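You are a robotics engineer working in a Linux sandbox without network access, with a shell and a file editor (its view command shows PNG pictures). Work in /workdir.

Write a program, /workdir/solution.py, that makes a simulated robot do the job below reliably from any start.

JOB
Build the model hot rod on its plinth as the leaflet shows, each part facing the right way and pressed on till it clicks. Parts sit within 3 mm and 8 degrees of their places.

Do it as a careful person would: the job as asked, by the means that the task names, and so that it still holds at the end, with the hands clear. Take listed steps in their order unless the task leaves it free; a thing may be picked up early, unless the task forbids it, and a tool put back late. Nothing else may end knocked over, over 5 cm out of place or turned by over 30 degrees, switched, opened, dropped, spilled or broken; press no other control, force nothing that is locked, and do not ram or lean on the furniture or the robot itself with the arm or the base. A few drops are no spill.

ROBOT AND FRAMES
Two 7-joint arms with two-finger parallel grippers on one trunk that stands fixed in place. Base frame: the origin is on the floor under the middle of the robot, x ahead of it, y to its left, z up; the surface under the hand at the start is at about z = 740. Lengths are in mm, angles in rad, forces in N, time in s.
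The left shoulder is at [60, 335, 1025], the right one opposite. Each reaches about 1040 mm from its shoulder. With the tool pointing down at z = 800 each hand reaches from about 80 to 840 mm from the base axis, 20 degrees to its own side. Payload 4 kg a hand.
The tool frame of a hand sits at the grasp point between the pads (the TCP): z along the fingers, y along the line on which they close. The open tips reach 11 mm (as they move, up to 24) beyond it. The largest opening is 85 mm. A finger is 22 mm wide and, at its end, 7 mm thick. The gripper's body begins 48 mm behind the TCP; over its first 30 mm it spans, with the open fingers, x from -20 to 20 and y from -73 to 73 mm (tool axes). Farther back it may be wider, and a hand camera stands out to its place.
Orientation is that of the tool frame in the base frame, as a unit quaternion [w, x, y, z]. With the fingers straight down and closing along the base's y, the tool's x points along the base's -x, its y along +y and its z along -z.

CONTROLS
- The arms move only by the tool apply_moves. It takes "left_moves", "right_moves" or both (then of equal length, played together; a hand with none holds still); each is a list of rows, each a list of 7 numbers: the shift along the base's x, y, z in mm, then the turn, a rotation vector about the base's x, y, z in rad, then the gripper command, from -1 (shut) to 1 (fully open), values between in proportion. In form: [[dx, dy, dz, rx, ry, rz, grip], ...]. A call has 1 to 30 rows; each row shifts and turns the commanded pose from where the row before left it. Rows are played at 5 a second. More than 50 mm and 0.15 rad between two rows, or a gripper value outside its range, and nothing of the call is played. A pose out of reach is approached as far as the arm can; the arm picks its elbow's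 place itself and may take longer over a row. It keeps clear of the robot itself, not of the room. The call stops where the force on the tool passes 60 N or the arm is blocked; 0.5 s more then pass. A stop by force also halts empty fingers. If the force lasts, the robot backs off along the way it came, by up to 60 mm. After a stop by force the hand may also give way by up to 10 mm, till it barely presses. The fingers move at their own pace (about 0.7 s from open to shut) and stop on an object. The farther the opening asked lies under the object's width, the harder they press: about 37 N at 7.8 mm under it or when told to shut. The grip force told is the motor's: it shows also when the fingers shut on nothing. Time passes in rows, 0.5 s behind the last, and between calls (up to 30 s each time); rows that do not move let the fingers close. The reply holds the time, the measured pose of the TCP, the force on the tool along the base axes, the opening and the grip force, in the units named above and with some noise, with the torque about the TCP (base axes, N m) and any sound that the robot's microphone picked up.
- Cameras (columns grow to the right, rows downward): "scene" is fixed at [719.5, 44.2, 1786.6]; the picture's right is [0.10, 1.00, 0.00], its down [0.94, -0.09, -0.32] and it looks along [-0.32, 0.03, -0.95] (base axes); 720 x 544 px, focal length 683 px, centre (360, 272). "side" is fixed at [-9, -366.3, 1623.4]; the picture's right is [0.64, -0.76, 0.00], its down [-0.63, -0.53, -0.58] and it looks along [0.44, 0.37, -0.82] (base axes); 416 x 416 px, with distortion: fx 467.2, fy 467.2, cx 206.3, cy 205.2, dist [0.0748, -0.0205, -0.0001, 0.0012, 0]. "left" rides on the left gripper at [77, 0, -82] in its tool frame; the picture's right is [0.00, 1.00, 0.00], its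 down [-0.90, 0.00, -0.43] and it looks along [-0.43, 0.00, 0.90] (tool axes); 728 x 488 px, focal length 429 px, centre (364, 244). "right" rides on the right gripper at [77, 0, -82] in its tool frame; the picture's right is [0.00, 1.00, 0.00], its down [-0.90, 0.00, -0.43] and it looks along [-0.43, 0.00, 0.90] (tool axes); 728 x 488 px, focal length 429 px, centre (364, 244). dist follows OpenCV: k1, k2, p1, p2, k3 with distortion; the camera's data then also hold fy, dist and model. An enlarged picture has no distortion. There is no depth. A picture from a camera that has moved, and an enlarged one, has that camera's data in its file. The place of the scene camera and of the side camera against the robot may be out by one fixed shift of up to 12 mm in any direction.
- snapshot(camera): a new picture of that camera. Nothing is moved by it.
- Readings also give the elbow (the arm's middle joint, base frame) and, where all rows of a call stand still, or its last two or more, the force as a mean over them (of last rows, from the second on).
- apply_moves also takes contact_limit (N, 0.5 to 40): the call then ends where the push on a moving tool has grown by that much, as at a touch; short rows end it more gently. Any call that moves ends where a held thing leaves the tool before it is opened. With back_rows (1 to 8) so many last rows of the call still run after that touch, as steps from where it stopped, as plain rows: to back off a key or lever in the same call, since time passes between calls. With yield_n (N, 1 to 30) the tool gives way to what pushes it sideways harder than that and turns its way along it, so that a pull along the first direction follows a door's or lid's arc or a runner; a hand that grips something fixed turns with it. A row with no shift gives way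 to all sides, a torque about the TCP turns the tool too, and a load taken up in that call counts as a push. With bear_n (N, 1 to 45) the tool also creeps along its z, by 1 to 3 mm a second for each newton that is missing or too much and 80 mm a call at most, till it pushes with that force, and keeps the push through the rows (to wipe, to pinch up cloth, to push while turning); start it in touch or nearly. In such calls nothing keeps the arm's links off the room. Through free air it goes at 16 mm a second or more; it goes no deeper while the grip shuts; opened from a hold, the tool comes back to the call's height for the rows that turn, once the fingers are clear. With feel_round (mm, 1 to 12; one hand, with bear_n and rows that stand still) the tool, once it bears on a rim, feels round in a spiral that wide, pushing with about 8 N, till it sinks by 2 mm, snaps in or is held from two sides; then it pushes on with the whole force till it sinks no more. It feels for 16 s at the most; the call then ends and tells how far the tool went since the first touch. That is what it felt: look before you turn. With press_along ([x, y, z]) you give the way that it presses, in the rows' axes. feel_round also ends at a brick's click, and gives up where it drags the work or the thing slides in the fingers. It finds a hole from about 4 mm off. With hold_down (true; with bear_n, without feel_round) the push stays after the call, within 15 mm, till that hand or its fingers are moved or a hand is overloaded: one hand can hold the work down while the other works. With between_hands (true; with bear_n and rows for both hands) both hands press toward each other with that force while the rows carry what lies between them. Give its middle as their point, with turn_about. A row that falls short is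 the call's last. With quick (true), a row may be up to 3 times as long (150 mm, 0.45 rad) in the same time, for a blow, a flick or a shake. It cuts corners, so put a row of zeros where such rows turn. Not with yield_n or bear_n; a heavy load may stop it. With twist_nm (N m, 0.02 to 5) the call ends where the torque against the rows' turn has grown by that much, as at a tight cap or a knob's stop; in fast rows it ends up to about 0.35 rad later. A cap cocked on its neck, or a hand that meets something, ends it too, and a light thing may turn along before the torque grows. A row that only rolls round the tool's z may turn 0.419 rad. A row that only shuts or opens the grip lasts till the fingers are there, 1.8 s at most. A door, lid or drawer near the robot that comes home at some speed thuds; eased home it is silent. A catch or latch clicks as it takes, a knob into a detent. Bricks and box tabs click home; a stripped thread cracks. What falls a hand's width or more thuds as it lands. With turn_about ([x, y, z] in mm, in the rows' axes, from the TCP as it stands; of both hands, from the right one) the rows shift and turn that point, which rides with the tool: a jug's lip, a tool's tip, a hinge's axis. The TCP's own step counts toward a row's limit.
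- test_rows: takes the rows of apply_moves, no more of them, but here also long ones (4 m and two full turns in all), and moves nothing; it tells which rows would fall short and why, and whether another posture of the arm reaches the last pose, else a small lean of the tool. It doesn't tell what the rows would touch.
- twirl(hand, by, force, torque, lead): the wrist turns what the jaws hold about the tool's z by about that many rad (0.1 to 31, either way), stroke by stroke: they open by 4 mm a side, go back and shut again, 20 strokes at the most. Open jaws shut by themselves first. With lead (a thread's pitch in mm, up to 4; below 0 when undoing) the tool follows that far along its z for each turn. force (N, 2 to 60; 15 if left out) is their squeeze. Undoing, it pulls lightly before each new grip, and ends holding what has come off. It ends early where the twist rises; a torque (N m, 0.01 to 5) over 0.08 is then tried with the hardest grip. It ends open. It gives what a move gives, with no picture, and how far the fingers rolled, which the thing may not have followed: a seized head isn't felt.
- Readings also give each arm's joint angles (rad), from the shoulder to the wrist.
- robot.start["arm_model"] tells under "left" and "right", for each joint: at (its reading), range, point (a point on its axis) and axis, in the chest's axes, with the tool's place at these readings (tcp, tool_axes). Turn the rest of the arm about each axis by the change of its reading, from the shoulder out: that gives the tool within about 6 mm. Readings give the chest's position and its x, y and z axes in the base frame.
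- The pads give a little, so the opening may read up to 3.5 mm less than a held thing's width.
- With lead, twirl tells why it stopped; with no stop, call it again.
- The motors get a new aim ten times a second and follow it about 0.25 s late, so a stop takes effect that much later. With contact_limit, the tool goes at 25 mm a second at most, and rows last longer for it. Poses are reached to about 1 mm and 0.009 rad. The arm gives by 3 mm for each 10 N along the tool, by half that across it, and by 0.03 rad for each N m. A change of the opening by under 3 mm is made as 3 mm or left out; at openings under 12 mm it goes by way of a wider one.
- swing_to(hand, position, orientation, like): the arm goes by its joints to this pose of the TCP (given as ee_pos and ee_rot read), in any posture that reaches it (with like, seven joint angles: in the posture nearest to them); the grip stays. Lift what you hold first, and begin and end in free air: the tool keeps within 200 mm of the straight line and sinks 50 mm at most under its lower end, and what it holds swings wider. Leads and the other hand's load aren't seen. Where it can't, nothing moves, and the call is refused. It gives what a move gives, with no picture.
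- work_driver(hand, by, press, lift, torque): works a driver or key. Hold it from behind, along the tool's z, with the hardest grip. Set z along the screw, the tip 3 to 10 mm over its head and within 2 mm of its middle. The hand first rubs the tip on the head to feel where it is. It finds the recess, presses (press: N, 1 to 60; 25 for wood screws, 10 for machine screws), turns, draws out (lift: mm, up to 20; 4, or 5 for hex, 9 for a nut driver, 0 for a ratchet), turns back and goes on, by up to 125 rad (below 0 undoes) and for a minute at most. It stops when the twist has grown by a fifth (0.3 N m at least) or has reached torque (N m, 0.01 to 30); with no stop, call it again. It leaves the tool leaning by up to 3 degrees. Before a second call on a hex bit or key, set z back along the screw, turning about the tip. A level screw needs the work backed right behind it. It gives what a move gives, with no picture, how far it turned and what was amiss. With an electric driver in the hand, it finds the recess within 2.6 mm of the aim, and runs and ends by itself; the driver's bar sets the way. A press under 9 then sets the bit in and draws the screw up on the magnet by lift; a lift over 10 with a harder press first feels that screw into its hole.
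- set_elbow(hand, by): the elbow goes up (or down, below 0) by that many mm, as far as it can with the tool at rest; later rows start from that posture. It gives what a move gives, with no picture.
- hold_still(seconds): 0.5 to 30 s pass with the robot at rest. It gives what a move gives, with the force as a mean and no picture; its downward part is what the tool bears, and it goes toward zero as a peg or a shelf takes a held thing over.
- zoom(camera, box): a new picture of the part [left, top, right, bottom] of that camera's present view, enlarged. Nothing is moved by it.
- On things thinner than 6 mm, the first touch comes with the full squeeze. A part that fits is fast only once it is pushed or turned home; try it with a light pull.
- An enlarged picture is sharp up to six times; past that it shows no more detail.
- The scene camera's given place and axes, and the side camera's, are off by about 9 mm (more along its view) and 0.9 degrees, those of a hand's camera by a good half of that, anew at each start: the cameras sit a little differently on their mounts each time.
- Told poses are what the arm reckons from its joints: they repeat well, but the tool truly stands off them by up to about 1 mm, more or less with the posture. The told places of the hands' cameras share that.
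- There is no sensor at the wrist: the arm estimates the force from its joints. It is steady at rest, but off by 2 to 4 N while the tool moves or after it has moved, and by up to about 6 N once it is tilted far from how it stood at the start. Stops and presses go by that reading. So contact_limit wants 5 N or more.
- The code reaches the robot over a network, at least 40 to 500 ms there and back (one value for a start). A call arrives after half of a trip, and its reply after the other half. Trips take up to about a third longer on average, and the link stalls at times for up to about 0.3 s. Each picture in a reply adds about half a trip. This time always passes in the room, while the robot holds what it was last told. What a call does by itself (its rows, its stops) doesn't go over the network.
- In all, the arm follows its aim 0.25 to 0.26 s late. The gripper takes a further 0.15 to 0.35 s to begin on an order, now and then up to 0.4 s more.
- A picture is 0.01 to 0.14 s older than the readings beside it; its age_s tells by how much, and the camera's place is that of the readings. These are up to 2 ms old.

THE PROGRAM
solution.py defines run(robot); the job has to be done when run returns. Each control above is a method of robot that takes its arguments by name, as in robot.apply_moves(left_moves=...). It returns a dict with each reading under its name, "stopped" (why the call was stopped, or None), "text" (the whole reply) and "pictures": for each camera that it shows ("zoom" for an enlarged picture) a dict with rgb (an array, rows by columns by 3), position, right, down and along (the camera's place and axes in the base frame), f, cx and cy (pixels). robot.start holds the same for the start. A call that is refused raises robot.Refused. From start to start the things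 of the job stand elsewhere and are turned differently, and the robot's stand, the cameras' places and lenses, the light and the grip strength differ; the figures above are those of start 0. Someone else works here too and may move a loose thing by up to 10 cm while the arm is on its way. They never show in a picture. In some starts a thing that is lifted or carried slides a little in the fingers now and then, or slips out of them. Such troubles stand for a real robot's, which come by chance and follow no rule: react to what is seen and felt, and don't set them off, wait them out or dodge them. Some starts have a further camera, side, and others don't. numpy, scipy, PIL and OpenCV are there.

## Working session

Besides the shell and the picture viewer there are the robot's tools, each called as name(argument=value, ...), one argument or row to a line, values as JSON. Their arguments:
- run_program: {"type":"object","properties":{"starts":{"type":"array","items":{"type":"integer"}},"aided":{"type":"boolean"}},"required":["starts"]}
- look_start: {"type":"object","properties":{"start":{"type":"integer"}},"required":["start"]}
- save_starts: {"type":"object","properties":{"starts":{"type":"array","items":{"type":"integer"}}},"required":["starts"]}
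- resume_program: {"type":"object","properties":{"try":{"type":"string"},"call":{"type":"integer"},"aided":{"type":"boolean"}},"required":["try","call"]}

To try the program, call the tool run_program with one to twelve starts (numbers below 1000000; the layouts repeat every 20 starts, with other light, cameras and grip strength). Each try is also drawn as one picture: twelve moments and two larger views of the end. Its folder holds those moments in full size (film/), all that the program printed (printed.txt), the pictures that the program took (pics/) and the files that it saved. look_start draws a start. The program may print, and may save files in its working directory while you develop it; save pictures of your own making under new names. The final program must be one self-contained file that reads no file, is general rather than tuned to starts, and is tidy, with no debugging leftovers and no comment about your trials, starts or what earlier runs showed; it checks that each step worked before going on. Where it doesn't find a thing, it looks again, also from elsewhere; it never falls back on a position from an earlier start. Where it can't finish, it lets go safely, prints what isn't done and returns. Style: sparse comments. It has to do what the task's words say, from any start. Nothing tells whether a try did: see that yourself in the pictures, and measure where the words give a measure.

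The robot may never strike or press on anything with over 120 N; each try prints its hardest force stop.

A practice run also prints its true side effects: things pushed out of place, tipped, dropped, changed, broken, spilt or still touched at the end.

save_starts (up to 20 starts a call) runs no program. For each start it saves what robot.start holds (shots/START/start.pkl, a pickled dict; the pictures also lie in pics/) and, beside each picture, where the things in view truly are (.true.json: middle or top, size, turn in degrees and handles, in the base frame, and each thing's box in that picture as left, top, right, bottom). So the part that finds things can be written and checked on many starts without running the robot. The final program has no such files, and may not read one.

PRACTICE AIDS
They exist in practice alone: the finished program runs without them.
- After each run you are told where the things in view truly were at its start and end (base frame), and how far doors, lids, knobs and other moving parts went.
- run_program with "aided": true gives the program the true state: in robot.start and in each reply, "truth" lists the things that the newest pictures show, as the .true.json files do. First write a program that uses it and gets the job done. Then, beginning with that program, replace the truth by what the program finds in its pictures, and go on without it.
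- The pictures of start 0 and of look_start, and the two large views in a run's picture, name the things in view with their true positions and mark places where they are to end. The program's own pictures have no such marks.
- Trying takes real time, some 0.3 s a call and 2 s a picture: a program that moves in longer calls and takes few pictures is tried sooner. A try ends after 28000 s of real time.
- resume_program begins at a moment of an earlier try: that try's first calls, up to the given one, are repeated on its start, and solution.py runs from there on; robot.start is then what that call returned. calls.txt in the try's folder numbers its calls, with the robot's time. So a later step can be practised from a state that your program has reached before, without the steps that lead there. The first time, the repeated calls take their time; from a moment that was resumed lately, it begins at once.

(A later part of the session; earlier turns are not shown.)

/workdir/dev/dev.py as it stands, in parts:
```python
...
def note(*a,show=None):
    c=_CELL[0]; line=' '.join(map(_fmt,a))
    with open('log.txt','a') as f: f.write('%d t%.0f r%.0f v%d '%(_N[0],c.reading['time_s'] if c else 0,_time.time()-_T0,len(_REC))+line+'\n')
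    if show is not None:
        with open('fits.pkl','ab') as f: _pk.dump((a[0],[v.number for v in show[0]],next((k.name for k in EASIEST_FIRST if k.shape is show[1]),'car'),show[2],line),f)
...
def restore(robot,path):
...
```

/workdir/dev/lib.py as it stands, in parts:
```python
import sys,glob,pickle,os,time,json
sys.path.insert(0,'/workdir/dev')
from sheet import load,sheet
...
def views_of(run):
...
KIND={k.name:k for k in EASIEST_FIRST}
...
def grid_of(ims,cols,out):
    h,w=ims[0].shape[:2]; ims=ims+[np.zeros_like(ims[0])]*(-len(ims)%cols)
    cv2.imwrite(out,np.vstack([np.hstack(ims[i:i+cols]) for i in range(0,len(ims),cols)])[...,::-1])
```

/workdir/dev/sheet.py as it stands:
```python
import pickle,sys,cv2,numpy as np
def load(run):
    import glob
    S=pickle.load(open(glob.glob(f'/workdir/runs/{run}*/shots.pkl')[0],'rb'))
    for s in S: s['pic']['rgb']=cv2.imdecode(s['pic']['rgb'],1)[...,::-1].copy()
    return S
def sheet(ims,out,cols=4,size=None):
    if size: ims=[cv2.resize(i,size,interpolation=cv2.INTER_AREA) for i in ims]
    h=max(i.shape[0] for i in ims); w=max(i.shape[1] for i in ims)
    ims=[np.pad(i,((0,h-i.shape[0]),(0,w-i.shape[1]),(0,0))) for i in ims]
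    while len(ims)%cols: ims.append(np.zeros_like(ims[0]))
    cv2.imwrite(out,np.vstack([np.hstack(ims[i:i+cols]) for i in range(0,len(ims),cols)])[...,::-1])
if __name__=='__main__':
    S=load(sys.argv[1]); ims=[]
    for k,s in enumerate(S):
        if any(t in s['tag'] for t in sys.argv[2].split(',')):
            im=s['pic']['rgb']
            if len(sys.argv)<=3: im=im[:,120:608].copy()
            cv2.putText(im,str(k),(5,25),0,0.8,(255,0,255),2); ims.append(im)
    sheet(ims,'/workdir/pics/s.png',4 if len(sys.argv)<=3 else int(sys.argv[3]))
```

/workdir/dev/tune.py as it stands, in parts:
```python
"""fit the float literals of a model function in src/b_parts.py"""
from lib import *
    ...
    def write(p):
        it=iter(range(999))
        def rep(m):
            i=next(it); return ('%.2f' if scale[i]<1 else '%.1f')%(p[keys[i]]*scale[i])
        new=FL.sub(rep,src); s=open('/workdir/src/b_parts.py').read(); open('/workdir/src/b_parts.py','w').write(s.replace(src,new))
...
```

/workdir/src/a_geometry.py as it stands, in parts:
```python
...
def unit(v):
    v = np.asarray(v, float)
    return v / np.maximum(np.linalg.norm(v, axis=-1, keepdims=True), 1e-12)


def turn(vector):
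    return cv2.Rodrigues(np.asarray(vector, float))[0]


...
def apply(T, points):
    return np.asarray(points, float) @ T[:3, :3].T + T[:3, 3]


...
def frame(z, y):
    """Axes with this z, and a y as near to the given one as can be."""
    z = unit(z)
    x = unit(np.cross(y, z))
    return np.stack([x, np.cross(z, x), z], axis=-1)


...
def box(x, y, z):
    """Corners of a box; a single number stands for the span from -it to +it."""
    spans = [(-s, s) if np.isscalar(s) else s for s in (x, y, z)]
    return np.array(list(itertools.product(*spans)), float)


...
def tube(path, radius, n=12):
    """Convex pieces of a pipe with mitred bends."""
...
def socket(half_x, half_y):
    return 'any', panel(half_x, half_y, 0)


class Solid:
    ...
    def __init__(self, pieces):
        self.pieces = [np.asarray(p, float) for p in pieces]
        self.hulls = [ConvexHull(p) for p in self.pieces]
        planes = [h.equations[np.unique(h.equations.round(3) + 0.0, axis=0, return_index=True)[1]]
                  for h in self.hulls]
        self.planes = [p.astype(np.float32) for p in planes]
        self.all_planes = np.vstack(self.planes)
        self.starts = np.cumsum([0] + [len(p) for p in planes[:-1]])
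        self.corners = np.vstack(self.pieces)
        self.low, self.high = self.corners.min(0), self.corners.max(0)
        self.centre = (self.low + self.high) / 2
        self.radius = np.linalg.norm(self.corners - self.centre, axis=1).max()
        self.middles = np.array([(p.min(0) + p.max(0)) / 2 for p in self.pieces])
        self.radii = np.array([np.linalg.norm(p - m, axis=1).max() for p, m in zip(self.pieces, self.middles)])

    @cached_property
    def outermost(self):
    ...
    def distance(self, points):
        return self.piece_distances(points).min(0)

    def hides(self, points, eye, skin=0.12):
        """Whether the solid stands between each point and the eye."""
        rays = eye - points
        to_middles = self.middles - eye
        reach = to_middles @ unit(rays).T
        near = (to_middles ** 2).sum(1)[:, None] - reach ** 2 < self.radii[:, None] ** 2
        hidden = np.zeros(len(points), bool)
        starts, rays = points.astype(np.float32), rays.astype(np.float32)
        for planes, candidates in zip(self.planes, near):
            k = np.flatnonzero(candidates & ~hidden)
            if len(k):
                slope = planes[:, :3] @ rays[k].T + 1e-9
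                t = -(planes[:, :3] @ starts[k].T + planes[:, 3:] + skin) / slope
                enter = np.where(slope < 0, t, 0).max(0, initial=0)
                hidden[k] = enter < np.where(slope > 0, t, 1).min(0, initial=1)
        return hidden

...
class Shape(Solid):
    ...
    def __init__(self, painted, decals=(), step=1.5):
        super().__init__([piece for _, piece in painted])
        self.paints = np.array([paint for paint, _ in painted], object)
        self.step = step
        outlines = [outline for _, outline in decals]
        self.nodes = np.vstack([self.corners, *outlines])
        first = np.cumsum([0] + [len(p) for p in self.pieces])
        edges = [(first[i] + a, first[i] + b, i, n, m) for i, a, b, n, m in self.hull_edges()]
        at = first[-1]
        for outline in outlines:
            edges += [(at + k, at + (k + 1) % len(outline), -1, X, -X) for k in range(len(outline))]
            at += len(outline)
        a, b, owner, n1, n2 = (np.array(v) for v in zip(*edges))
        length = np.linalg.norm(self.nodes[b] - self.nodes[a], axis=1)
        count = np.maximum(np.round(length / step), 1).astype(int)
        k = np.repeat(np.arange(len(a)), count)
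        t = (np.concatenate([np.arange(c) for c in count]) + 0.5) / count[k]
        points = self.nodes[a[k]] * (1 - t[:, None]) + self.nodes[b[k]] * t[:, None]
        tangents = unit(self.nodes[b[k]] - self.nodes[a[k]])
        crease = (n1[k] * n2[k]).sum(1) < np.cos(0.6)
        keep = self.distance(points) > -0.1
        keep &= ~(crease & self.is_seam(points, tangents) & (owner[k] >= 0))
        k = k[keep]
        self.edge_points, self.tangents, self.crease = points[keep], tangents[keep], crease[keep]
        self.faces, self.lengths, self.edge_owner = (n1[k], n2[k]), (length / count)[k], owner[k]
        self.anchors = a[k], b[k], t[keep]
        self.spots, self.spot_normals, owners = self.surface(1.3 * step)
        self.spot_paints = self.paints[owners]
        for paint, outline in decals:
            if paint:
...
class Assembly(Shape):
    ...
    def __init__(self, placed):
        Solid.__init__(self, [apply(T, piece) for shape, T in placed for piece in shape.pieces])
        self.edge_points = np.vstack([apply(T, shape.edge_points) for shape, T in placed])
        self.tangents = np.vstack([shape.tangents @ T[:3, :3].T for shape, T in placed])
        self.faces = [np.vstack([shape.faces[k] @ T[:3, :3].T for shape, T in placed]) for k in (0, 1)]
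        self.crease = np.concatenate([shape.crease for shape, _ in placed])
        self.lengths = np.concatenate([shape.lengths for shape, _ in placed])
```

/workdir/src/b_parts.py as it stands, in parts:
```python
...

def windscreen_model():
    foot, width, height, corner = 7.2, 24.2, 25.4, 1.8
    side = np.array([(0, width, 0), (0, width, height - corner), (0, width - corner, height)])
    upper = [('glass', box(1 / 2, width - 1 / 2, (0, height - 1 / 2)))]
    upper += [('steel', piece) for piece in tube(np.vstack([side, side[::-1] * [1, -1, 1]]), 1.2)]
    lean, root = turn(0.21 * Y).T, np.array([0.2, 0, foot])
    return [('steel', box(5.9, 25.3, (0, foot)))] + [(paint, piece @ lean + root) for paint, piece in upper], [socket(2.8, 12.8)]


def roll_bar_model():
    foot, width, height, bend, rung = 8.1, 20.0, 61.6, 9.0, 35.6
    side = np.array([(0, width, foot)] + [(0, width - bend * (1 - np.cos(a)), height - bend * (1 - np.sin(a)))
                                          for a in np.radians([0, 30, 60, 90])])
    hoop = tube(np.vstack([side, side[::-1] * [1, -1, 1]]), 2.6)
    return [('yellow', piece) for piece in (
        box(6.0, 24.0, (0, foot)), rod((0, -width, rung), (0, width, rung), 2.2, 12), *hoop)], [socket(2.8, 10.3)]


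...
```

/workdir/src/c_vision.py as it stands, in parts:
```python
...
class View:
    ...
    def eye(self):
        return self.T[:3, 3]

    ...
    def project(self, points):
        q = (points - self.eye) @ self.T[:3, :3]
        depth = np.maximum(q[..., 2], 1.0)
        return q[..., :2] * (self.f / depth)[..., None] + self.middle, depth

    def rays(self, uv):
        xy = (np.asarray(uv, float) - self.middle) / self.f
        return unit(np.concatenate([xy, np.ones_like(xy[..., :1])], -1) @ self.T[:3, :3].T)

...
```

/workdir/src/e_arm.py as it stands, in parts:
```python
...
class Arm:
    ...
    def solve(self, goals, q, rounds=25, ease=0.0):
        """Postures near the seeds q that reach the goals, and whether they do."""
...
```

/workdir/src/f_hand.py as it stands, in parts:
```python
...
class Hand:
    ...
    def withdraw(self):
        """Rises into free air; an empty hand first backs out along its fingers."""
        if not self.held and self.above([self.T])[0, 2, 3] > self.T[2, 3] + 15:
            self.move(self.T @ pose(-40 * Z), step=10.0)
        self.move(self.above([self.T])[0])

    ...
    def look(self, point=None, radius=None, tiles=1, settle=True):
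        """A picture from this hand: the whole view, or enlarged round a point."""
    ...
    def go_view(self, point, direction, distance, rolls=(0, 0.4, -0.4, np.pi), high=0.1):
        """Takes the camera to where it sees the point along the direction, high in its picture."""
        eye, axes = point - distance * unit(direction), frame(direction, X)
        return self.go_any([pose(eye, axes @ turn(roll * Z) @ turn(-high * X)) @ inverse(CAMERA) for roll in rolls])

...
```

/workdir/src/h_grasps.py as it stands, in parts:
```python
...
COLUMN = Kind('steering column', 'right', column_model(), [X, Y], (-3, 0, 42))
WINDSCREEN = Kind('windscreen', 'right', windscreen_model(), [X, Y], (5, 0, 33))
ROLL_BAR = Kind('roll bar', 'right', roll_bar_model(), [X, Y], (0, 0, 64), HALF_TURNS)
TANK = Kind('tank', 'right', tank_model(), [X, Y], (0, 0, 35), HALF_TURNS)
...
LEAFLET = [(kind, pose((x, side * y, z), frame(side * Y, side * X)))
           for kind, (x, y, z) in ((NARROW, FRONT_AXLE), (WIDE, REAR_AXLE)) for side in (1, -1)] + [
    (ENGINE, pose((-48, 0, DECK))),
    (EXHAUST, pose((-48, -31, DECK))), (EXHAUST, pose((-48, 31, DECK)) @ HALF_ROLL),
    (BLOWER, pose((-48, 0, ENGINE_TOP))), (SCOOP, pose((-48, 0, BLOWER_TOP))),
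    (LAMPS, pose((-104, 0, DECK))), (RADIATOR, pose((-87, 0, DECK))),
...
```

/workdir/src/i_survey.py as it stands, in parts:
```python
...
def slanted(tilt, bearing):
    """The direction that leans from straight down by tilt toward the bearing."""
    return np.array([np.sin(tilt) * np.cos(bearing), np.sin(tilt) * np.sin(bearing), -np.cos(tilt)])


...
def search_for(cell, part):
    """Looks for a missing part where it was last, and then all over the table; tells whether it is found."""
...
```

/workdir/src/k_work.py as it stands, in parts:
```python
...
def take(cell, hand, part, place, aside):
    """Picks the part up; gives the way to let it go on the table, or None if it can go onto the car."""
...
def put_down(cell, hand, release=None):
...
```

View /workdir/pics/sf.png

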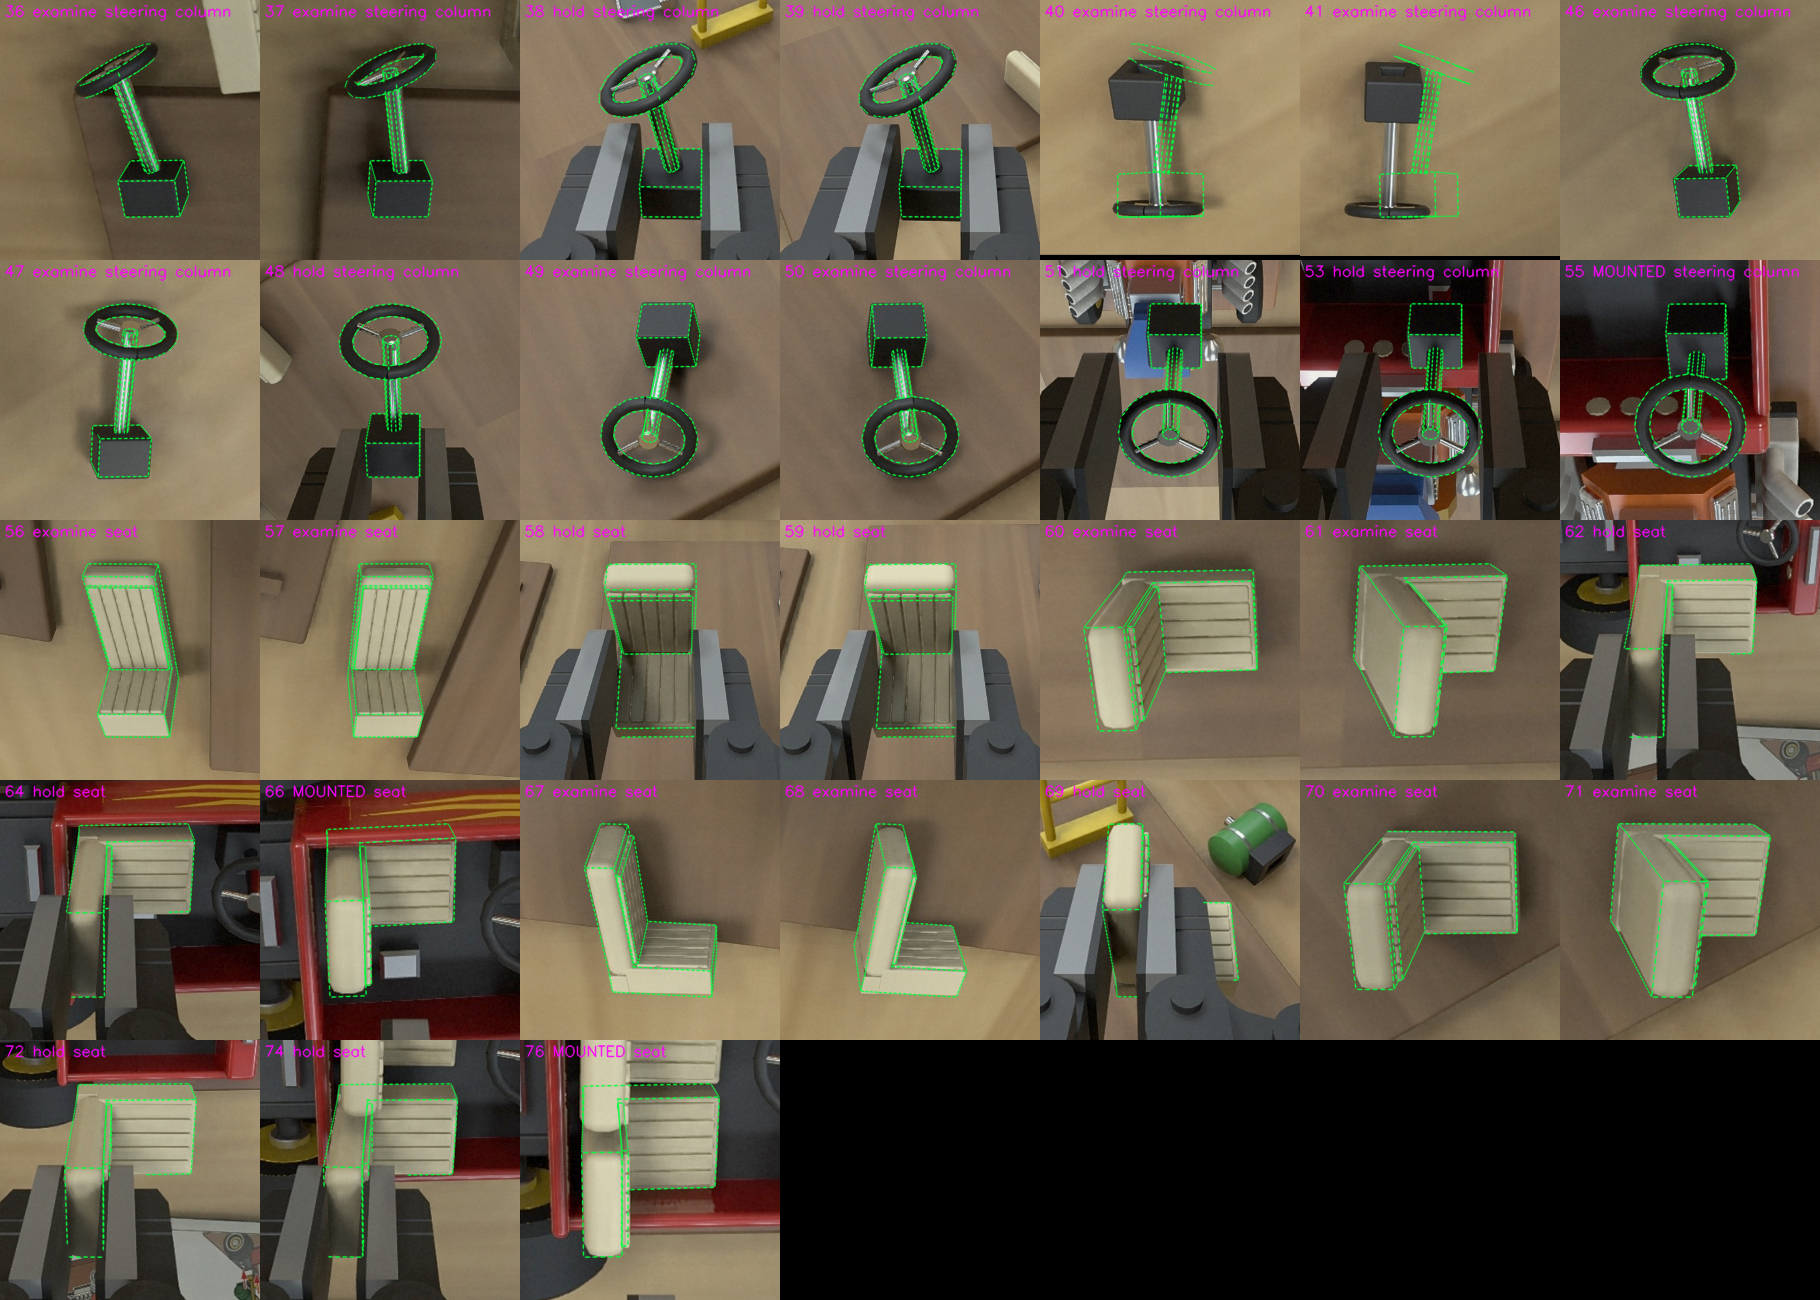

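```bash
cd /workdir && python3 - <<'E'
import re
p='src/a_geometry.py'; s=open(p).read()
s=s.replace("""        self.radii = np.array([np.linalg.norm(p - m, axis=1).max() for p, m in zip(self.pieces, self.middles)])
""","""        self.radii = np.array([np.linalg.norm(p - m, axis=1).max() for p, m in zip(self.pieces, self.middles)])
        self.opaque = np.ones(len(self.pieces), bool)
""")
s=s.replace("""        near = (to_middles ** 2).sum(1)[:, None] - reach ** 2 < self.radii[:, None] ** 2
""","""        near = self.opaque[:, None] & ((to_middles ** 2).sum(1)[:, None] - reach ** 2 < self.radii[:, None] ** 2)
""")
s=s.replace("""        self.step = step
        outlines""","""        self.step, self.opaque = step, self.paints != 'glass'
        outlines""")
s=s.replace("""        keep = self.distance(points) > -0.1
""","""        keep = (self.distance(points) > -0.1) & (self.opaque[owner[k]] | (owner[k] < 0))
""")
s=s.replace("""        self.crease = np.concatenate([shape.crease for shape, _ in placed])
        self.lengths = np.concatenate([shape.lengths for shape, _ in placed])
""","""        for name in ('crease', 'lengths', 'opaque'):
            setattr(self, name, np.concatenate([getattr(shape, name) for shape, _ in placed]))
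""")
open(p,'w').write(s)
E
cat > /tmp/w2.py <<'E'
import sys; sys.path.insert(0,'/workdir/dev')
from lib import *
get,R,F=views_of('020')
TT={}
for tag,ks,name,T,line in F:
    if name=='windscreen':
        for k in ks: TT[k]=T
sh=KIND['windscreen'].shape
order=(77,78,83,84,89,90,102,103,101)
def ray(k,x,y):
    v=get(k); T=TT[k]; i=order.index(k); x-=640*(i%3); y-=480*(i//3)
    uv=v.project(apply(T,sh.corners))[0]; c=(uv.min(0)+uv.max(0))/2; r=(uv.max(0)-uv.min(0)).max()/2*1.15
    s=640/2/r; o=c-[r,r*0.75]
    return v.eye,v.rays(np.array([x,y])/s+o)
def tri(*obs):
    A=0;b=0
    for o in obs:
        e,d=ray(*o); M=np.eye(3)-np.outer(d,d); A=A+M; b=b+M@e
    return np.linalg.solve(A,b)
def show(P):
    FL,FR,RL,RR=P[:4]; o=(FL+FR+RL+RR)/4; y=unit(FR-FL); 
    Rm=frame(Z,y); print(o); print((np.array(P)-o)@Rm)
show([tri((89,783,659),(90,1321,659)),tri((89,1240,651),(90,1787,655)),tri((89,797,744),(90,1325,749)),tri((89,1243,738),(90,1779,741)),
  tri((89,716,778),(90,1327,780)),tri((89,1214,772),(90,1839,773)),tri((89,797,697),(90,1332,697)),tri((89,1229,692),(90,1774,694))])
show([tri((102,118,1130),(103,681,1130)),tri((102,586,1132),(103,1185,1133)),tri((102,134,1217),(103,680,1220)),tri((102,591,1219),(103,1172,1226)),
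  tri((102,43,1250),(103,686,1255)),tri((102,565,1254),(103,1244,1262)),tri((102,133,1170),(103,690,1168)),tri((102,576,1171),(103,1168,1177))])
P=[tri((77,49,339),(78,682,348)),tri((77,589,338),(78,1231,349)),tri((77,57,414),(78,682,423)),tri((77,592,413),(78,1223,424)),
  tri((77,22,85),(78,689,95)),tri((77,576,90),(78,1250,97)),tri((77,58,320),(78,684,328)),tri((77,591,320),(78,1222,328))]
show(P)
E
python3 /tmp/w2.py
```

```text
[ 465.25 -386.25  748.25]
[[ -4.9  -25.77  -0.93]
 [ -4.9   25.7   -0.39]
 [  4.93 -25.43   0.53]
 [  4.88  25.51   0.79]
 [  0.34 -25.75  22.3 ]
 [ -0.01  25.18  23.7 ]
 [ -0.77 -24.6    0.04]
 [ -0.73  24.32   1.02]]
[ 465.75 -294.65  755.71]
[[ -4.99 -25.7   -0.25]
 [ -4.99  25.66   0.21]
 [  4.9  -25.62  -0.2 ]
 [  5.09  25.66   0.24]
 [ -0.01 -25.8   22.69]
 [  0.51  25.71  22.56]
 [ -0.76 -24.7    0.01]
 [ -0.57  24.37   0.73]]
[ 560.37 -137.31  760.17]
[[ -3.3  -25.73  -1.44]
 [ -3.3   25.73  -1.08]
 [  3.16 -25.7    1.28]
 [  3.44  25.71   1.24]
 [-24.91 -25.24  -8.56]
 [-24.2   25.4   -9.43]
 [ -3.85 -25.44  -4.26]
 [ -3.45  25.7   -4.68]]
```

```bash
cd /workdir && ls -t pics | head -80 | tr '\n' ' '; ls runs; cat dev/x1.py dev/x2.py dev/xh.py mk.sh
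```

```text
sf.png w1.png s.png s1.png hands.png leaf2.png leaf1.png leaf0.png scenes1.png scenes0.png 002_start0
003_start0
004_start0
005_start0
006_start0
007_start0
008_start0
009_start0
010_start0
010_start6
011_start0
011_start1
011_start2
011_start3
011_start4
011_start7
012_start0
013_start0
014_start0
015_start0
016_start0
017_start0
018_start0
019_start0
020_start0
def run(robot):
    c=fresh(robot); survey(c); checkpoint(c,'s'); print([p.kind.name for p in c.parts if p.T is None])
    h=c.hands['left']; kind,place=LEAFLET[0]; part=next(p for p in c.parts if p.kind is kind)
    print(take(c,h,part,place)); check_hold(h); checkpoint(c,'w')
def run(robot):
    c=restore(robot,'/workdir/runs/013_start0/state_m1.pkl')
    lift_off(c.hands['right'])
    for n in range(len(c.built)-1,len(LEAFLET)):
        for _ in range(5):
            if advance(c,*LEAFLET[n]): break
        checkpoint(c,'m%d'%(n+1))

def show(tag,r,h,ref=None):
    p=np.array(r[h+'_ee_pos'])-(0 if ref is None else ref[:3,3])
    extra={k:v for k,v in r.items() if not k.startswith(('left','right','chest','stopped')) and k not in('text','pictures','truth','time_s')}
    print(tag,p.round(1),'F',r[h+'_ft_force'],'w',r[h+'_grip_width'],(r['stopped'] or '')[:60],extra or '')
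def yawpose(p,deg): return pose(p,turn(Z*np.radians(deg)))
def go(h,T):
    q,c=h.postures(T,first=15); assert np.isfinite(c[0]),'no posture'
    h.travel(q[0]); h.move(T)
#!/bin/bash
# usage: mk.sh [extra files]
cat /workdir/src/*.py /workdir/dev/dev.py $@ > /workdir/solution.py
python3 -m py_compile /workdir/solution.py
```

```bash
cd /workdir && cat > dev/x3.py <<'E'
def run(robot):
    c=restore(robot,'/workdir/runs/020_start0/state_m15.pkl')
    h=c.hands['right']; h.command=85
    h.withdraw()
    p=np.array([465.75,-294.65,762.])
    for tilt,bear in ((1.1,np.pi/2),(1.1,1.1),(1.1,2.0),(1.2,0.0),(0.9,0.7),(0.9,-1.57),(1.0,-1.0),(0,0),(0.5,1.57),(0.6,np.pi),(1.25,1.57)):
        for d in (200,260,330):
            if h.go_view(p,slanted(tilt,bear),d,rolls=(0,np.pi,np.pi/2,-np.pi/2)):
                h.look(p,36); note('view',tilt,bear,d); break
    for part in c.parts:
        if part.kind in (TANK,ROLL_BAR):
            p=part.centre
            for tilt,bear in ((1.0,np.pi/2),(1.0,0),(0.9,0.8),(0.9,-1.57),(0,0),(0.6,np.pi)):
                for d in (200,260,330):
                    if h.go_view(p,slanted(tilt,bear),d,rolls=(0,np.pi,np.pi/2,-np.pi/2)):
                        v=h.look(p,45); note('view',part.kind.name,tilt,bear,d,show=([v],part.kind.shape,part.T)); break
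    p=apply(c.plinth,(30,0,65))
    for tilt,bear in ((0.9,0),(0.7,0.8),(0.6,1.57),(0.5,-1.57),(0,0),(0.5,np.pi),(0.3,0.4)):
        for d in (220,280,350):
            if h.go_view(p,slanted(tilt,bear),d,rolls=(0,np.pi,np.pi/2,-np.pi/2)):
                h.look(p,100,tiles=2); note('view car',tilt,bear,d); break
E
./mk.sh dev/x3.py; grep -n '^143[0-3]' runs/020_start0/calls.txt | cut -c1-200 | head; sed -n 1429,1434p runs/020_start0/calls.txt | cut -c1-160
```

```text
1430:1430 2505.2 s swing_to
1431:1431 2506.7 s apply_moves
1432:1432 2507.9 s hold_still
1433:1433 2508.0 s zoom
1429 2497.4 s swing_to
1430 2505.2 s swing_to
1431 2506.7 s apply_moves
1432 2507.9 s hold_still
1433 2508.0 s zoom
1434 2509.5 s apply_moves
```

View /workdir/pics/leaf2.png

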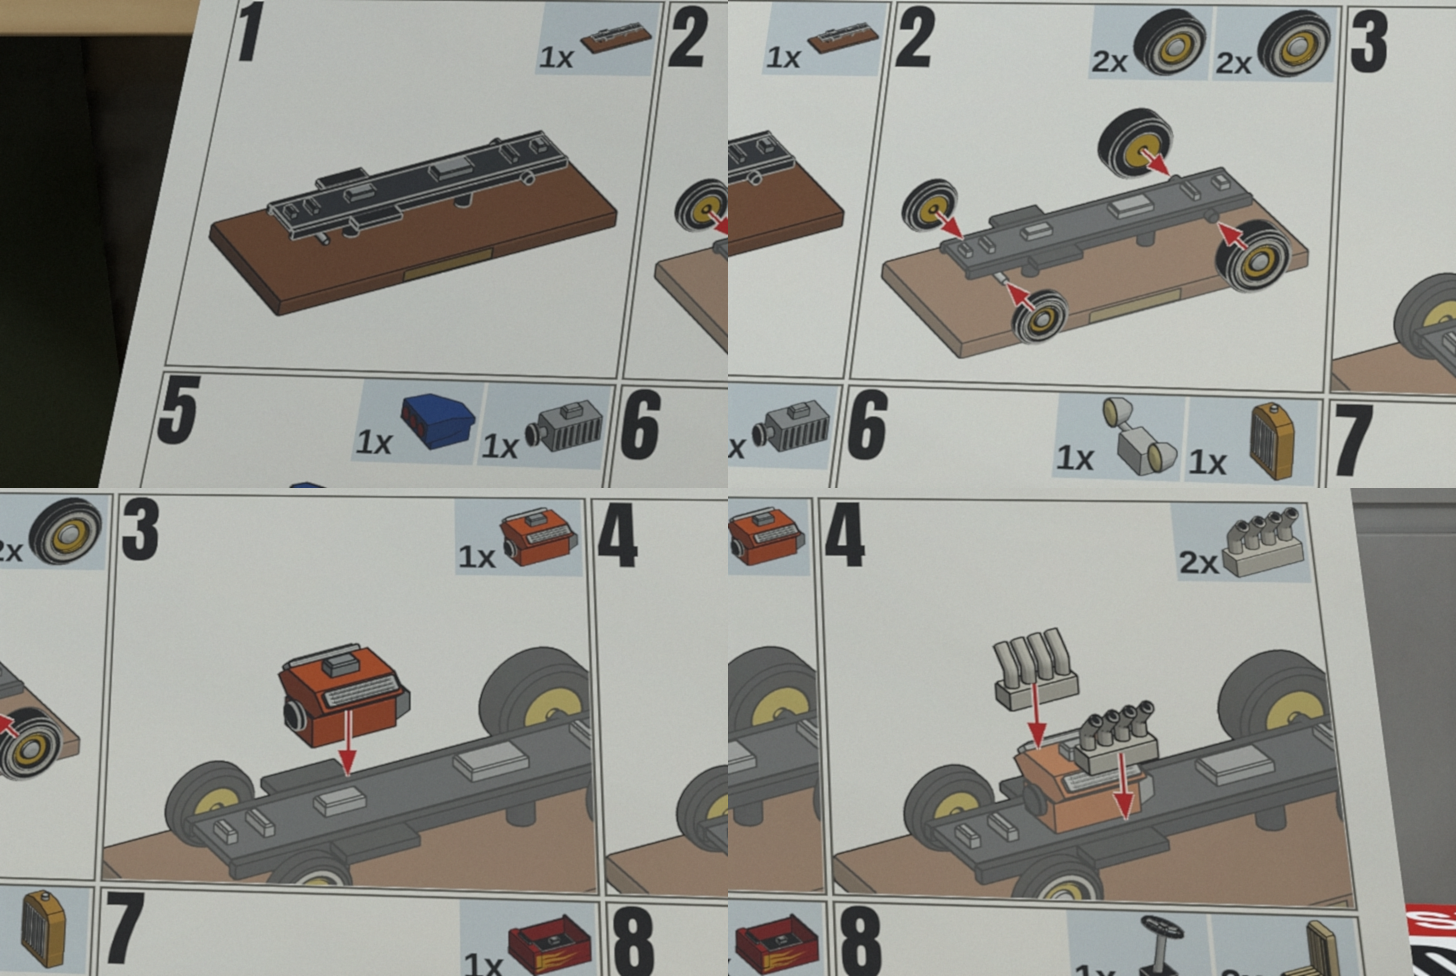

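```bash
cd /workdir && cat >> dev/x3.py <<'E'
    lean=turn(0.535*Y); n=c.stand[:3,:3]@lean@X
    for y in (150,50,-50,-150):
        p=apply(c.stand,lean@np.array([0,y,58.]))
        for d in (300,380,450):
            if h.go_view(p,unit(n+[0,0,-0.25]),d,rolls=(0,np.pi,np.pi/2,-np.pi/2)):
                h.look(p,55); note('view leaf',y,d); break
E
./mk.sh dev/x3.py
```

```text
(no output)
```

resume_program(
  try="020_start0",
  call=1430,
)

```text
start 0: the program ran to its end; ended at 2752 s after 141 calls; force stops 0; side effects: none; picture: runs/021_start0/film.png
truly, at the start (base frame, mm): chassis plinth middle [520.0, 70.0, 767.0], turned -90.0 degrees; narrow wheel middle [339.0, 421.0, 768.0], turned -87.0 degrees; narrow wheel middle [344.0, 331.0, 768.0], turned -87.0 degrees; wide wheel middle [361.0, -154.0, 773.0], turned -96.0 degrees; wide wheel middle [352.0, -244.0, 773.0], turned -96.0 degrees; engine block middle [435.0, 259.0, 766.0], turned -139.0 degrees; ribbed blower middle [642.0, 350.0, 750.0], turned 82.0 degrees; air scoop middle [445.0, 495.0, 751.0], turned -164.0 degrees; radiator middle [604.0, 292.0, 754.0], turned -126.0 degrees; headlamp bar middle [438.0, 370.0, 754.0], turned 88.0 degrees; exhaust stack middle [522.0, 415.0, 765.0], turned 90.0 degrees; exhaust stack middle [567.0, 408.0, 755.0], turned -1.0 degrees; car body middle [438.0, -210.0, 766.0], turned 43.0 degrees; bucket seat middle [567.0, -323.0, 759.0], turned -173.0 degrees; bucket seat middle [400.0, -278.0, 755.0], turned -12.0 degrees; steering column middle [431.0, -326.0, 754.0], turned -89.0 degrees
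truly, at the end (base frame, mm): chassis plinth middle [518.0, 67.0, 767.0], turned -92.0 degrees; narrow wheel middle [479.0, 157.0, 777.0], turned -92.0 degrees; narrow wheel middle [564.0, 153.0, 777.0], turned -92.0 degrees; wide wheel middle [471.0, -7.0, 782.0], turned -92.0 degrees; wide wheel middle [559.0, -11.0, 782.0], turned -92.0 degrees; engine block middle [520.0, 112.0, 806.0], turned -92.0 degrees; ribbed blower middle [520.0, 120.0, 828.0], turned -92.0 degrees; air scoop middle [520.0, 116.0, 842.0], turned -91.0 degrees; radiator middle [521.0, 154.0, 811.0], turned -92.0 degrees; headlamp bar middle [522.0, 171.0, 800.0], turned -91.0 degrees; exhaust stack middle [553.0, 113.0, 806.0], turned -92.0 degrees; exhaust stack middle [486.0, 116.0, 805.0], turned 88.0 degrees; car body middle [517.0, 41.0, 807.0], turned -92.0 degrees; bucket seat middle [617.0, 36.0, 755.0], turned -169.0 degrees; bucket seat middle [527.0, 32.0, 819.0], turned -92.0 degrees; steering column middle [436.0, -344.0, 753.0], turned 105.0 degrees
```

```bash
cd /workdir && cut -d' ' -f4- runs/021_start0/log.txt | tr '\n' ';' | cut -c1-1200; cat > /tmp/w3.py <<'E'
import sys; sys.path.insert(0,'/workdir/dev')
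from lib import *
get,R,F=views_of(sys.argv[1]); a,b,w,cols=map(int,sys.argv[2:6])
ims=[]
for k in range(a,min(b+1,len(R))):
    im=cv2.resize((255*(get(k).rgb/255.)**0.8).astype('u1'),(w,w*488//728),interpolation=cv2.INTER_AREA)
    cv2.putText(im,str(k),(4,16),0,0.5,(255,0,255),1); ims.append(im)
grid_of(ims,cols,'/workdir/pics/w1.png')
E
cp /tmp/w3.py dev/raw.py; python3 dev/raw.py 021 0 40 320 6
```

```text
v1 view 1.10 1.57 260;v2 view 1.10 1.10 260;v3 view 1.10 2.00 260;v4 view 0.90 0.70 330;v5 view 0.90 -1.57 200;v6 view 1.00 -1.00 260;v7 view 0 0 200;v8 view 0.50 1.57 200;v9 view 0.60 3.14 200;v10 view 1.25 1.57 330;v11 view tank 1.00 1.57 260;v12 view tank 1.00 0 260;v13 view tank 0.90 0.80 260;v14 view tank 0 0 260;v15 view roll bar 1.00 1.57 200;v16 view roll bar 1.00 0 200;v17 view roll bar 0.90 0.80 260;v18 view roll bar 0.90 -1.57 200;v19 view roll bar 0 0 200;v20 view roll bar 0.60 3.14 200;v21 view car 0.90 0 220;v22 view car 0.70 0.80 280;v23 view car 0.60 1.57 220;v24 view car 0.50 -1.57 220;v25 view car 0 0 220;v26 view car 0.50 3.14 220;v27 view car 0.30 0.40 220;v28 view leaf 150 300;v29 view leaf 50 300;v30 view leaf -50 300;v31 view leaf -150 300;
```

View /workdir/pics/w1.png

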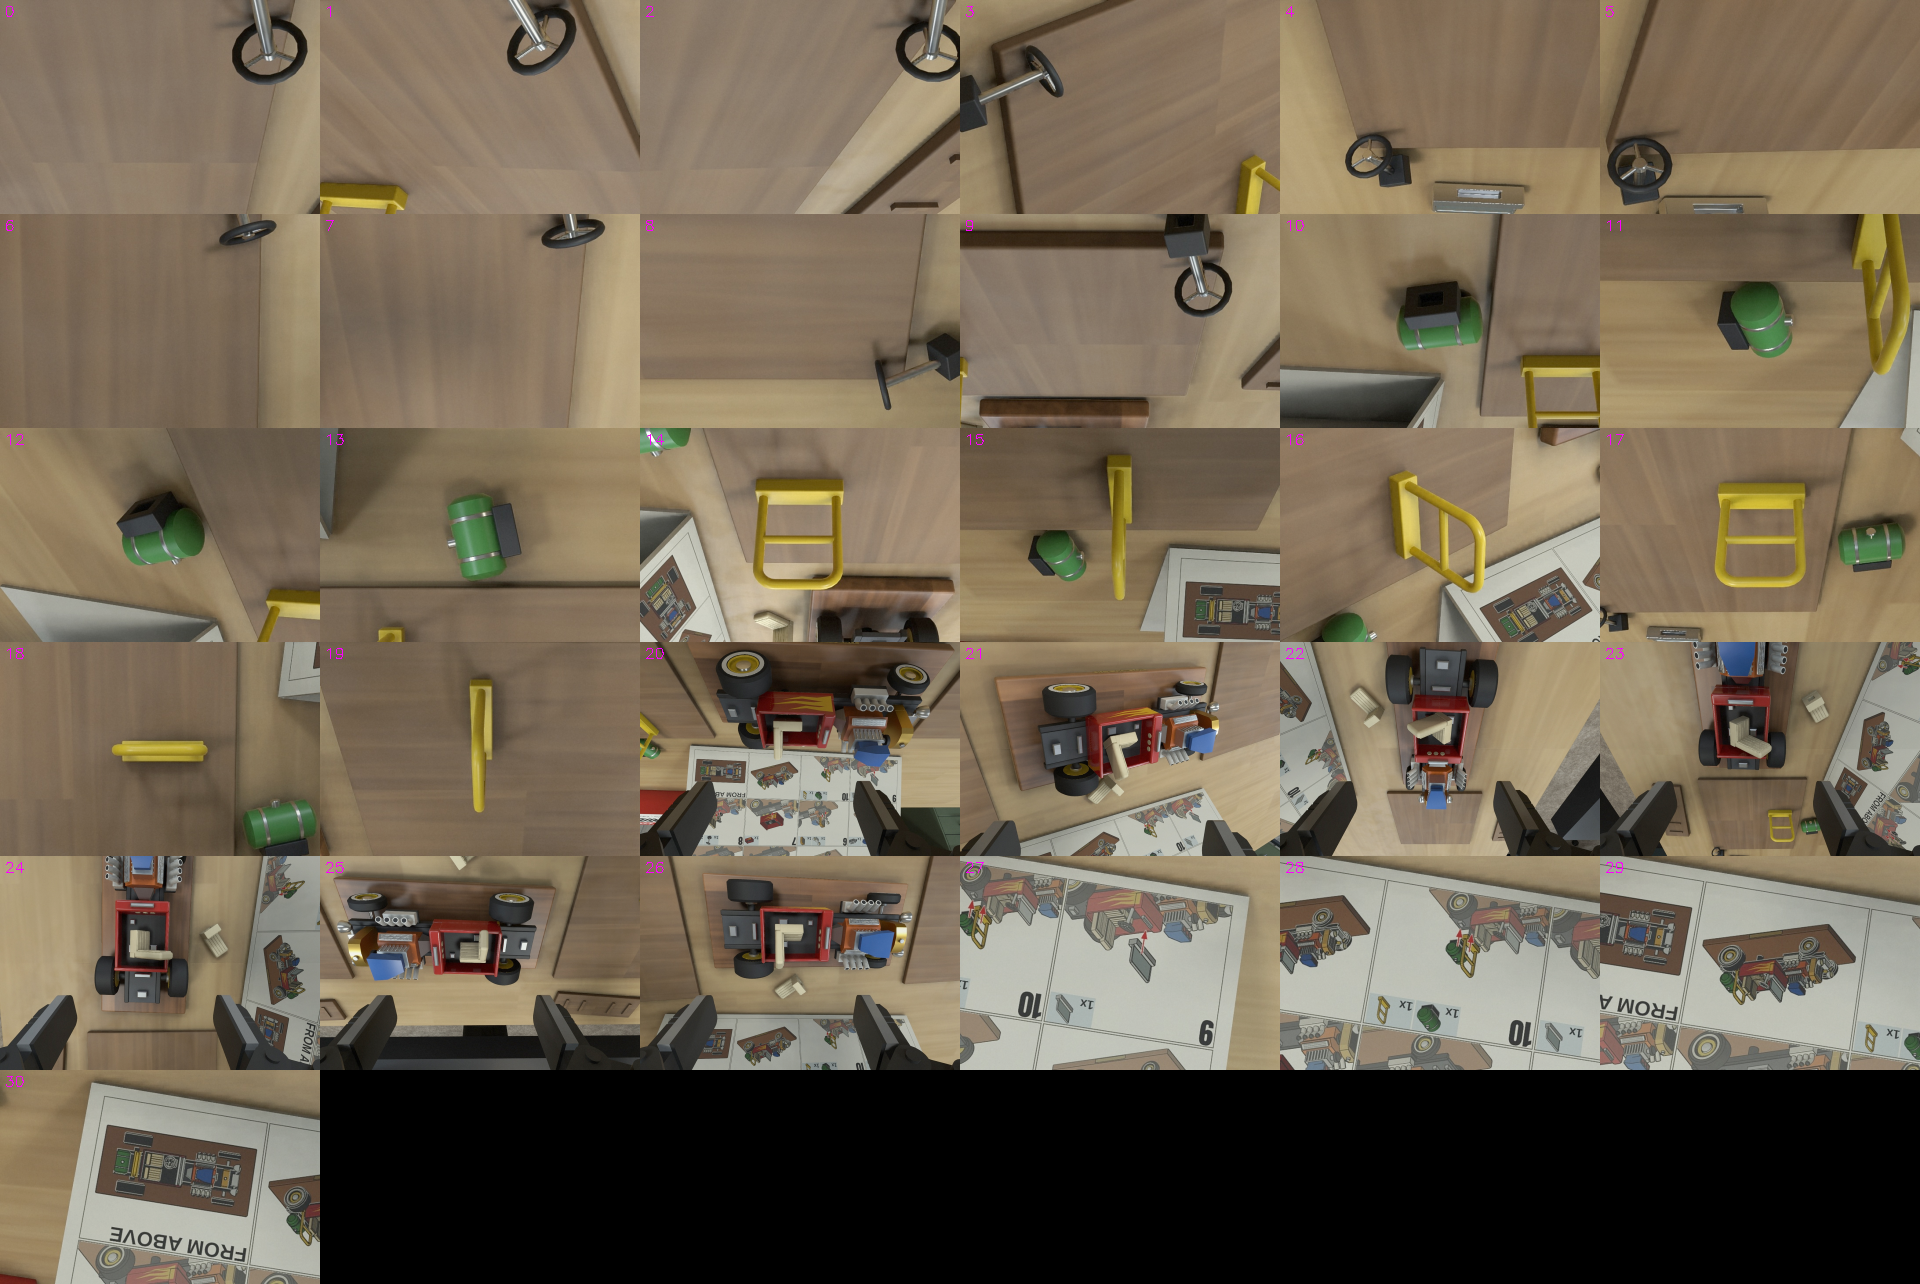

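```bash
cd /workdir && cat > /tmp/w4.py <<'E'
import sys; sys.path.insert(0,'/workdir/dev')
from lib import *
get,R,F=views_of('021')
def cr(k,x,y,w,flip=True):
    im=get(k).rgb[y:y+w*2//3,x:x+w]; im=cv2.resize((255*(im/255.)**0.8).astype('u1'),(750,500),interpolation=cv2.INTER_CUBIC)
    return im[::-1,::-1] if flip else im
grid_of([cr(27,230,60,330),cr(29,230,150,360),cr(30,90,110,390),cr(17,0,388,150)],2,'/workdir/pics/w1.png')
E
python3 /tmp/w4.py
```

```text
(no output)
```

View /workdir/pics/w1.png

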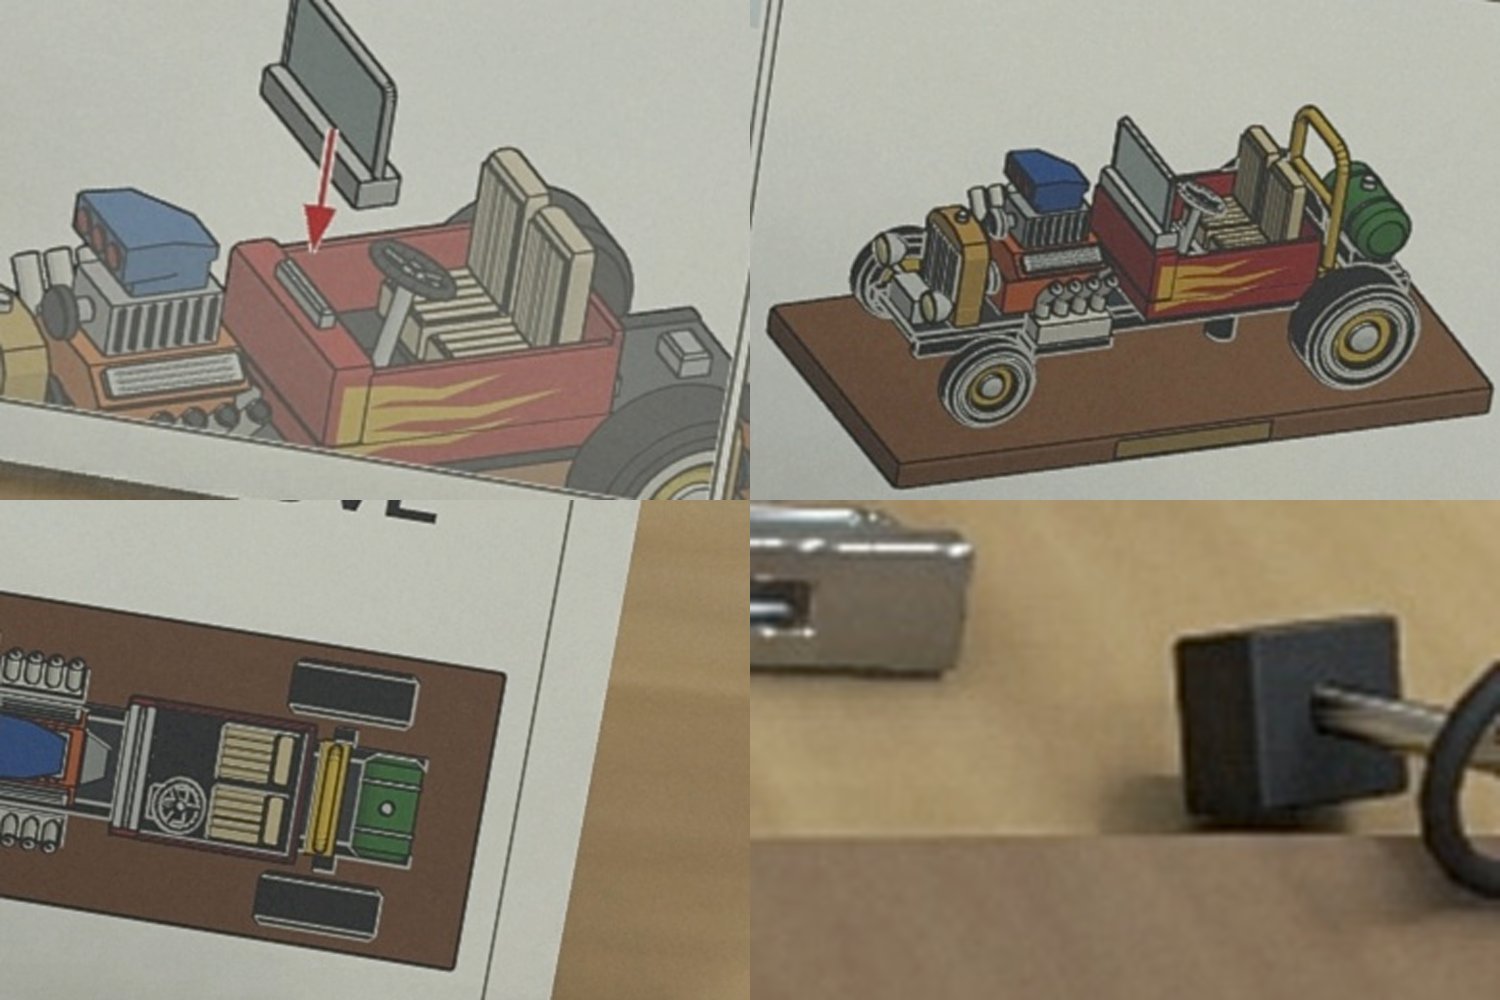

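```bash
cd /workdir && python3 - <<'E'
p='src/b_parts.py'; s=open(p).read()
a=s.index('def windscreen_model'); b=s.index('def roll_bar_model')
s=s[:a]+'''def windscreen_model():
    foot, width, height, corner = 7.7, 24.3, 24.5, 1.8
    side = np.array([(0, width, 0), (0, width, height - corner), (0, width - corner, height)])
    upper = [('glass', box(1 / 2, width - 1 / 2, (0, height - 1 / 2)))]
    upper += [('steel', piece) for piece in tube(np.vstack([side, side[::-1] * [1, -1, 1]]), 1.5)]
    lean, root = turn(0.09 * Y).T, np.array([-0.5, 0, foot])
    return [('steel', box(5.4, 25.8, (0, foot)))] + [(paint, piece @ lean + root) for paint, piece in upper], [socket(2.8, 12.8)]


'''+s[b:]
open(p,'w').write(s)
E
cat > dev/x3.py <<'E'
def run(robot):
    c=restore(robot,'/workdir/runs/020_start0/state_m15.pkl')
    h=c.hands['right']; h.command=85
    h.withdraw()
    part=next(p for p in c.parts if p.kind is WINDSCREEN); part.T=None; part.last_seen=np.array([400,-320,750.])
    search_for(c,part)
    def around(p,axis):
        b0=np.arctan2(axis[1],axis[0])
        for tilt,bear in ((1.25,b0),(1.25,b0+np.pi),(1.0,b0),(1.0,b0+np.pi),(0.7,b0),(0.7,b0+np.pi),(0.9,b0+1.57),(0.9,b0-1.57),(0.1,0)):
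            for d in (170,220,280,350):
                if h.go_view(p,slanted(tilt,bear),d,rolls=(0,np.pi,np.pi/2,-np.pi/2)):
                    v=h.look(p,33); note('view',tilt,bear,d,show=([v],WINDSCREEN.shape,part.T)); break
    around(part.centre,part.T[:3,1])
    rel=take(c,h,part,LEAFLET[15][1],True); put_down(c,h,rel)
    around(part.centre,part.T[:3,1])
E
./mk.sh dev/x3.py
```

```text
(no output)
```

resume_program(
  try="020_start0",
  call=1430,
)

```text
start 0: the program crashed; ended at 2648 s after 77 calls; force stops 0; side effects: none; picture: runs/022_start0/film.png
truly, at the start (base frame, mm): chassis plinth middle [520.0, 70.0, 767.0], turned -90.0 degrees; narrow wheel middle [339.0, 421.0, 768.0], turned -87.0 degrees; narrow wheel middle [344.0, 331.0, 768.0], turned -87.0 degrees; wide wheel middle [361.0, -154.0, 773.0], turned -96.0 degrees; wide wheel middle [352.0, -244.0, 773.0], turned -96.0 degrees; engine block middle [435.0, 259.0, 766.0], turned -139.0 degrees; ribbed blower middle [642.0, 350.0, 750.0], turned 82.0 degrees; air scoop middle [445.0, 495.0, 751.0], turned -164.0 degrees; radiator middle [604.0, 292.0, 754.0], turned -126.0 degrees; headlamp bar middle [438.0, 370.0, 754.0], turned 88.0 degrees; exhaust stack middle [522.0, 415.0, 765.0], turned 90.0 degrees; exhaust stack middle [567.0, 408.0, 755.0], turned -1.0 degrees; car body middle [438.0, -210.0, 766.0], turned 43.0 degrees; bucket seat middle [567.0, -323.0, 759.0], turned -173.0 degrees; bucket seat middle [400.0, -278.0, 755.0], turned -12.0 degrees; steering column middle [431.0, -326.0, 754.0], turned -89.0 degrees
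truly, at the end (base frame, mm): chassis plinth middle [518.0, 67.0, 767.0], turned -92.0 degrees; narrow wheel middle [479.0, 157.0, 777.0], turned -92.0 degrees; narrow wheel middle [564.0, 153.0, 777.0], turned -92.0 degrees; wide wheel middle [471.0, -7.0, 782.0], turned -92.0 degrees; wide wheel middle [559.0, -11.0, 782.0], turned -92.0 degrees; engine block middle [520.0, 112.0, 806.0], turned -92.0 degrees; ribbed blower middle [520.0, 120.0, 828.0], turned -92.0 degrees; air scoop middle [520.0, 116.0, 842.0], turned -91.0 degrees; radiator middle [521.0, 154.0, 811.0], turned -92.0 degrees; headlamp bar middle [522.0, 171.0, 800.0], turned -91.0 degrees; exhaust stack middle [553.0, 113.0, 806.0], turned -92.0 degrees; exhaust stack middle [486.0, 116.0, 805.0], turned 88.0 degrees; car body middle [517.0, 41.0, 807.0], turned -92.0 degrees; bucket seat middle [617.0, 36.0, 755.0], turned -169.0 degrees; bucket seat middle [527.0, 32.0, 819.0], turned -92.0 degrees; steering column middle [436.0, -344.0, 753.0], turned 105.0 degrees
Traceback (most recent call last):
  File "solution.py", line 2400, in run
    rel=take(c,h,part,LEAFLET[15][1],True); put_down(c,h,rel)
  File "solution.py", line 2046, in take
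    raise Trouble(f'the {part.kind.name} is not in the grip')
<run_path>.Trouble: the windscreen is not in the grip
```

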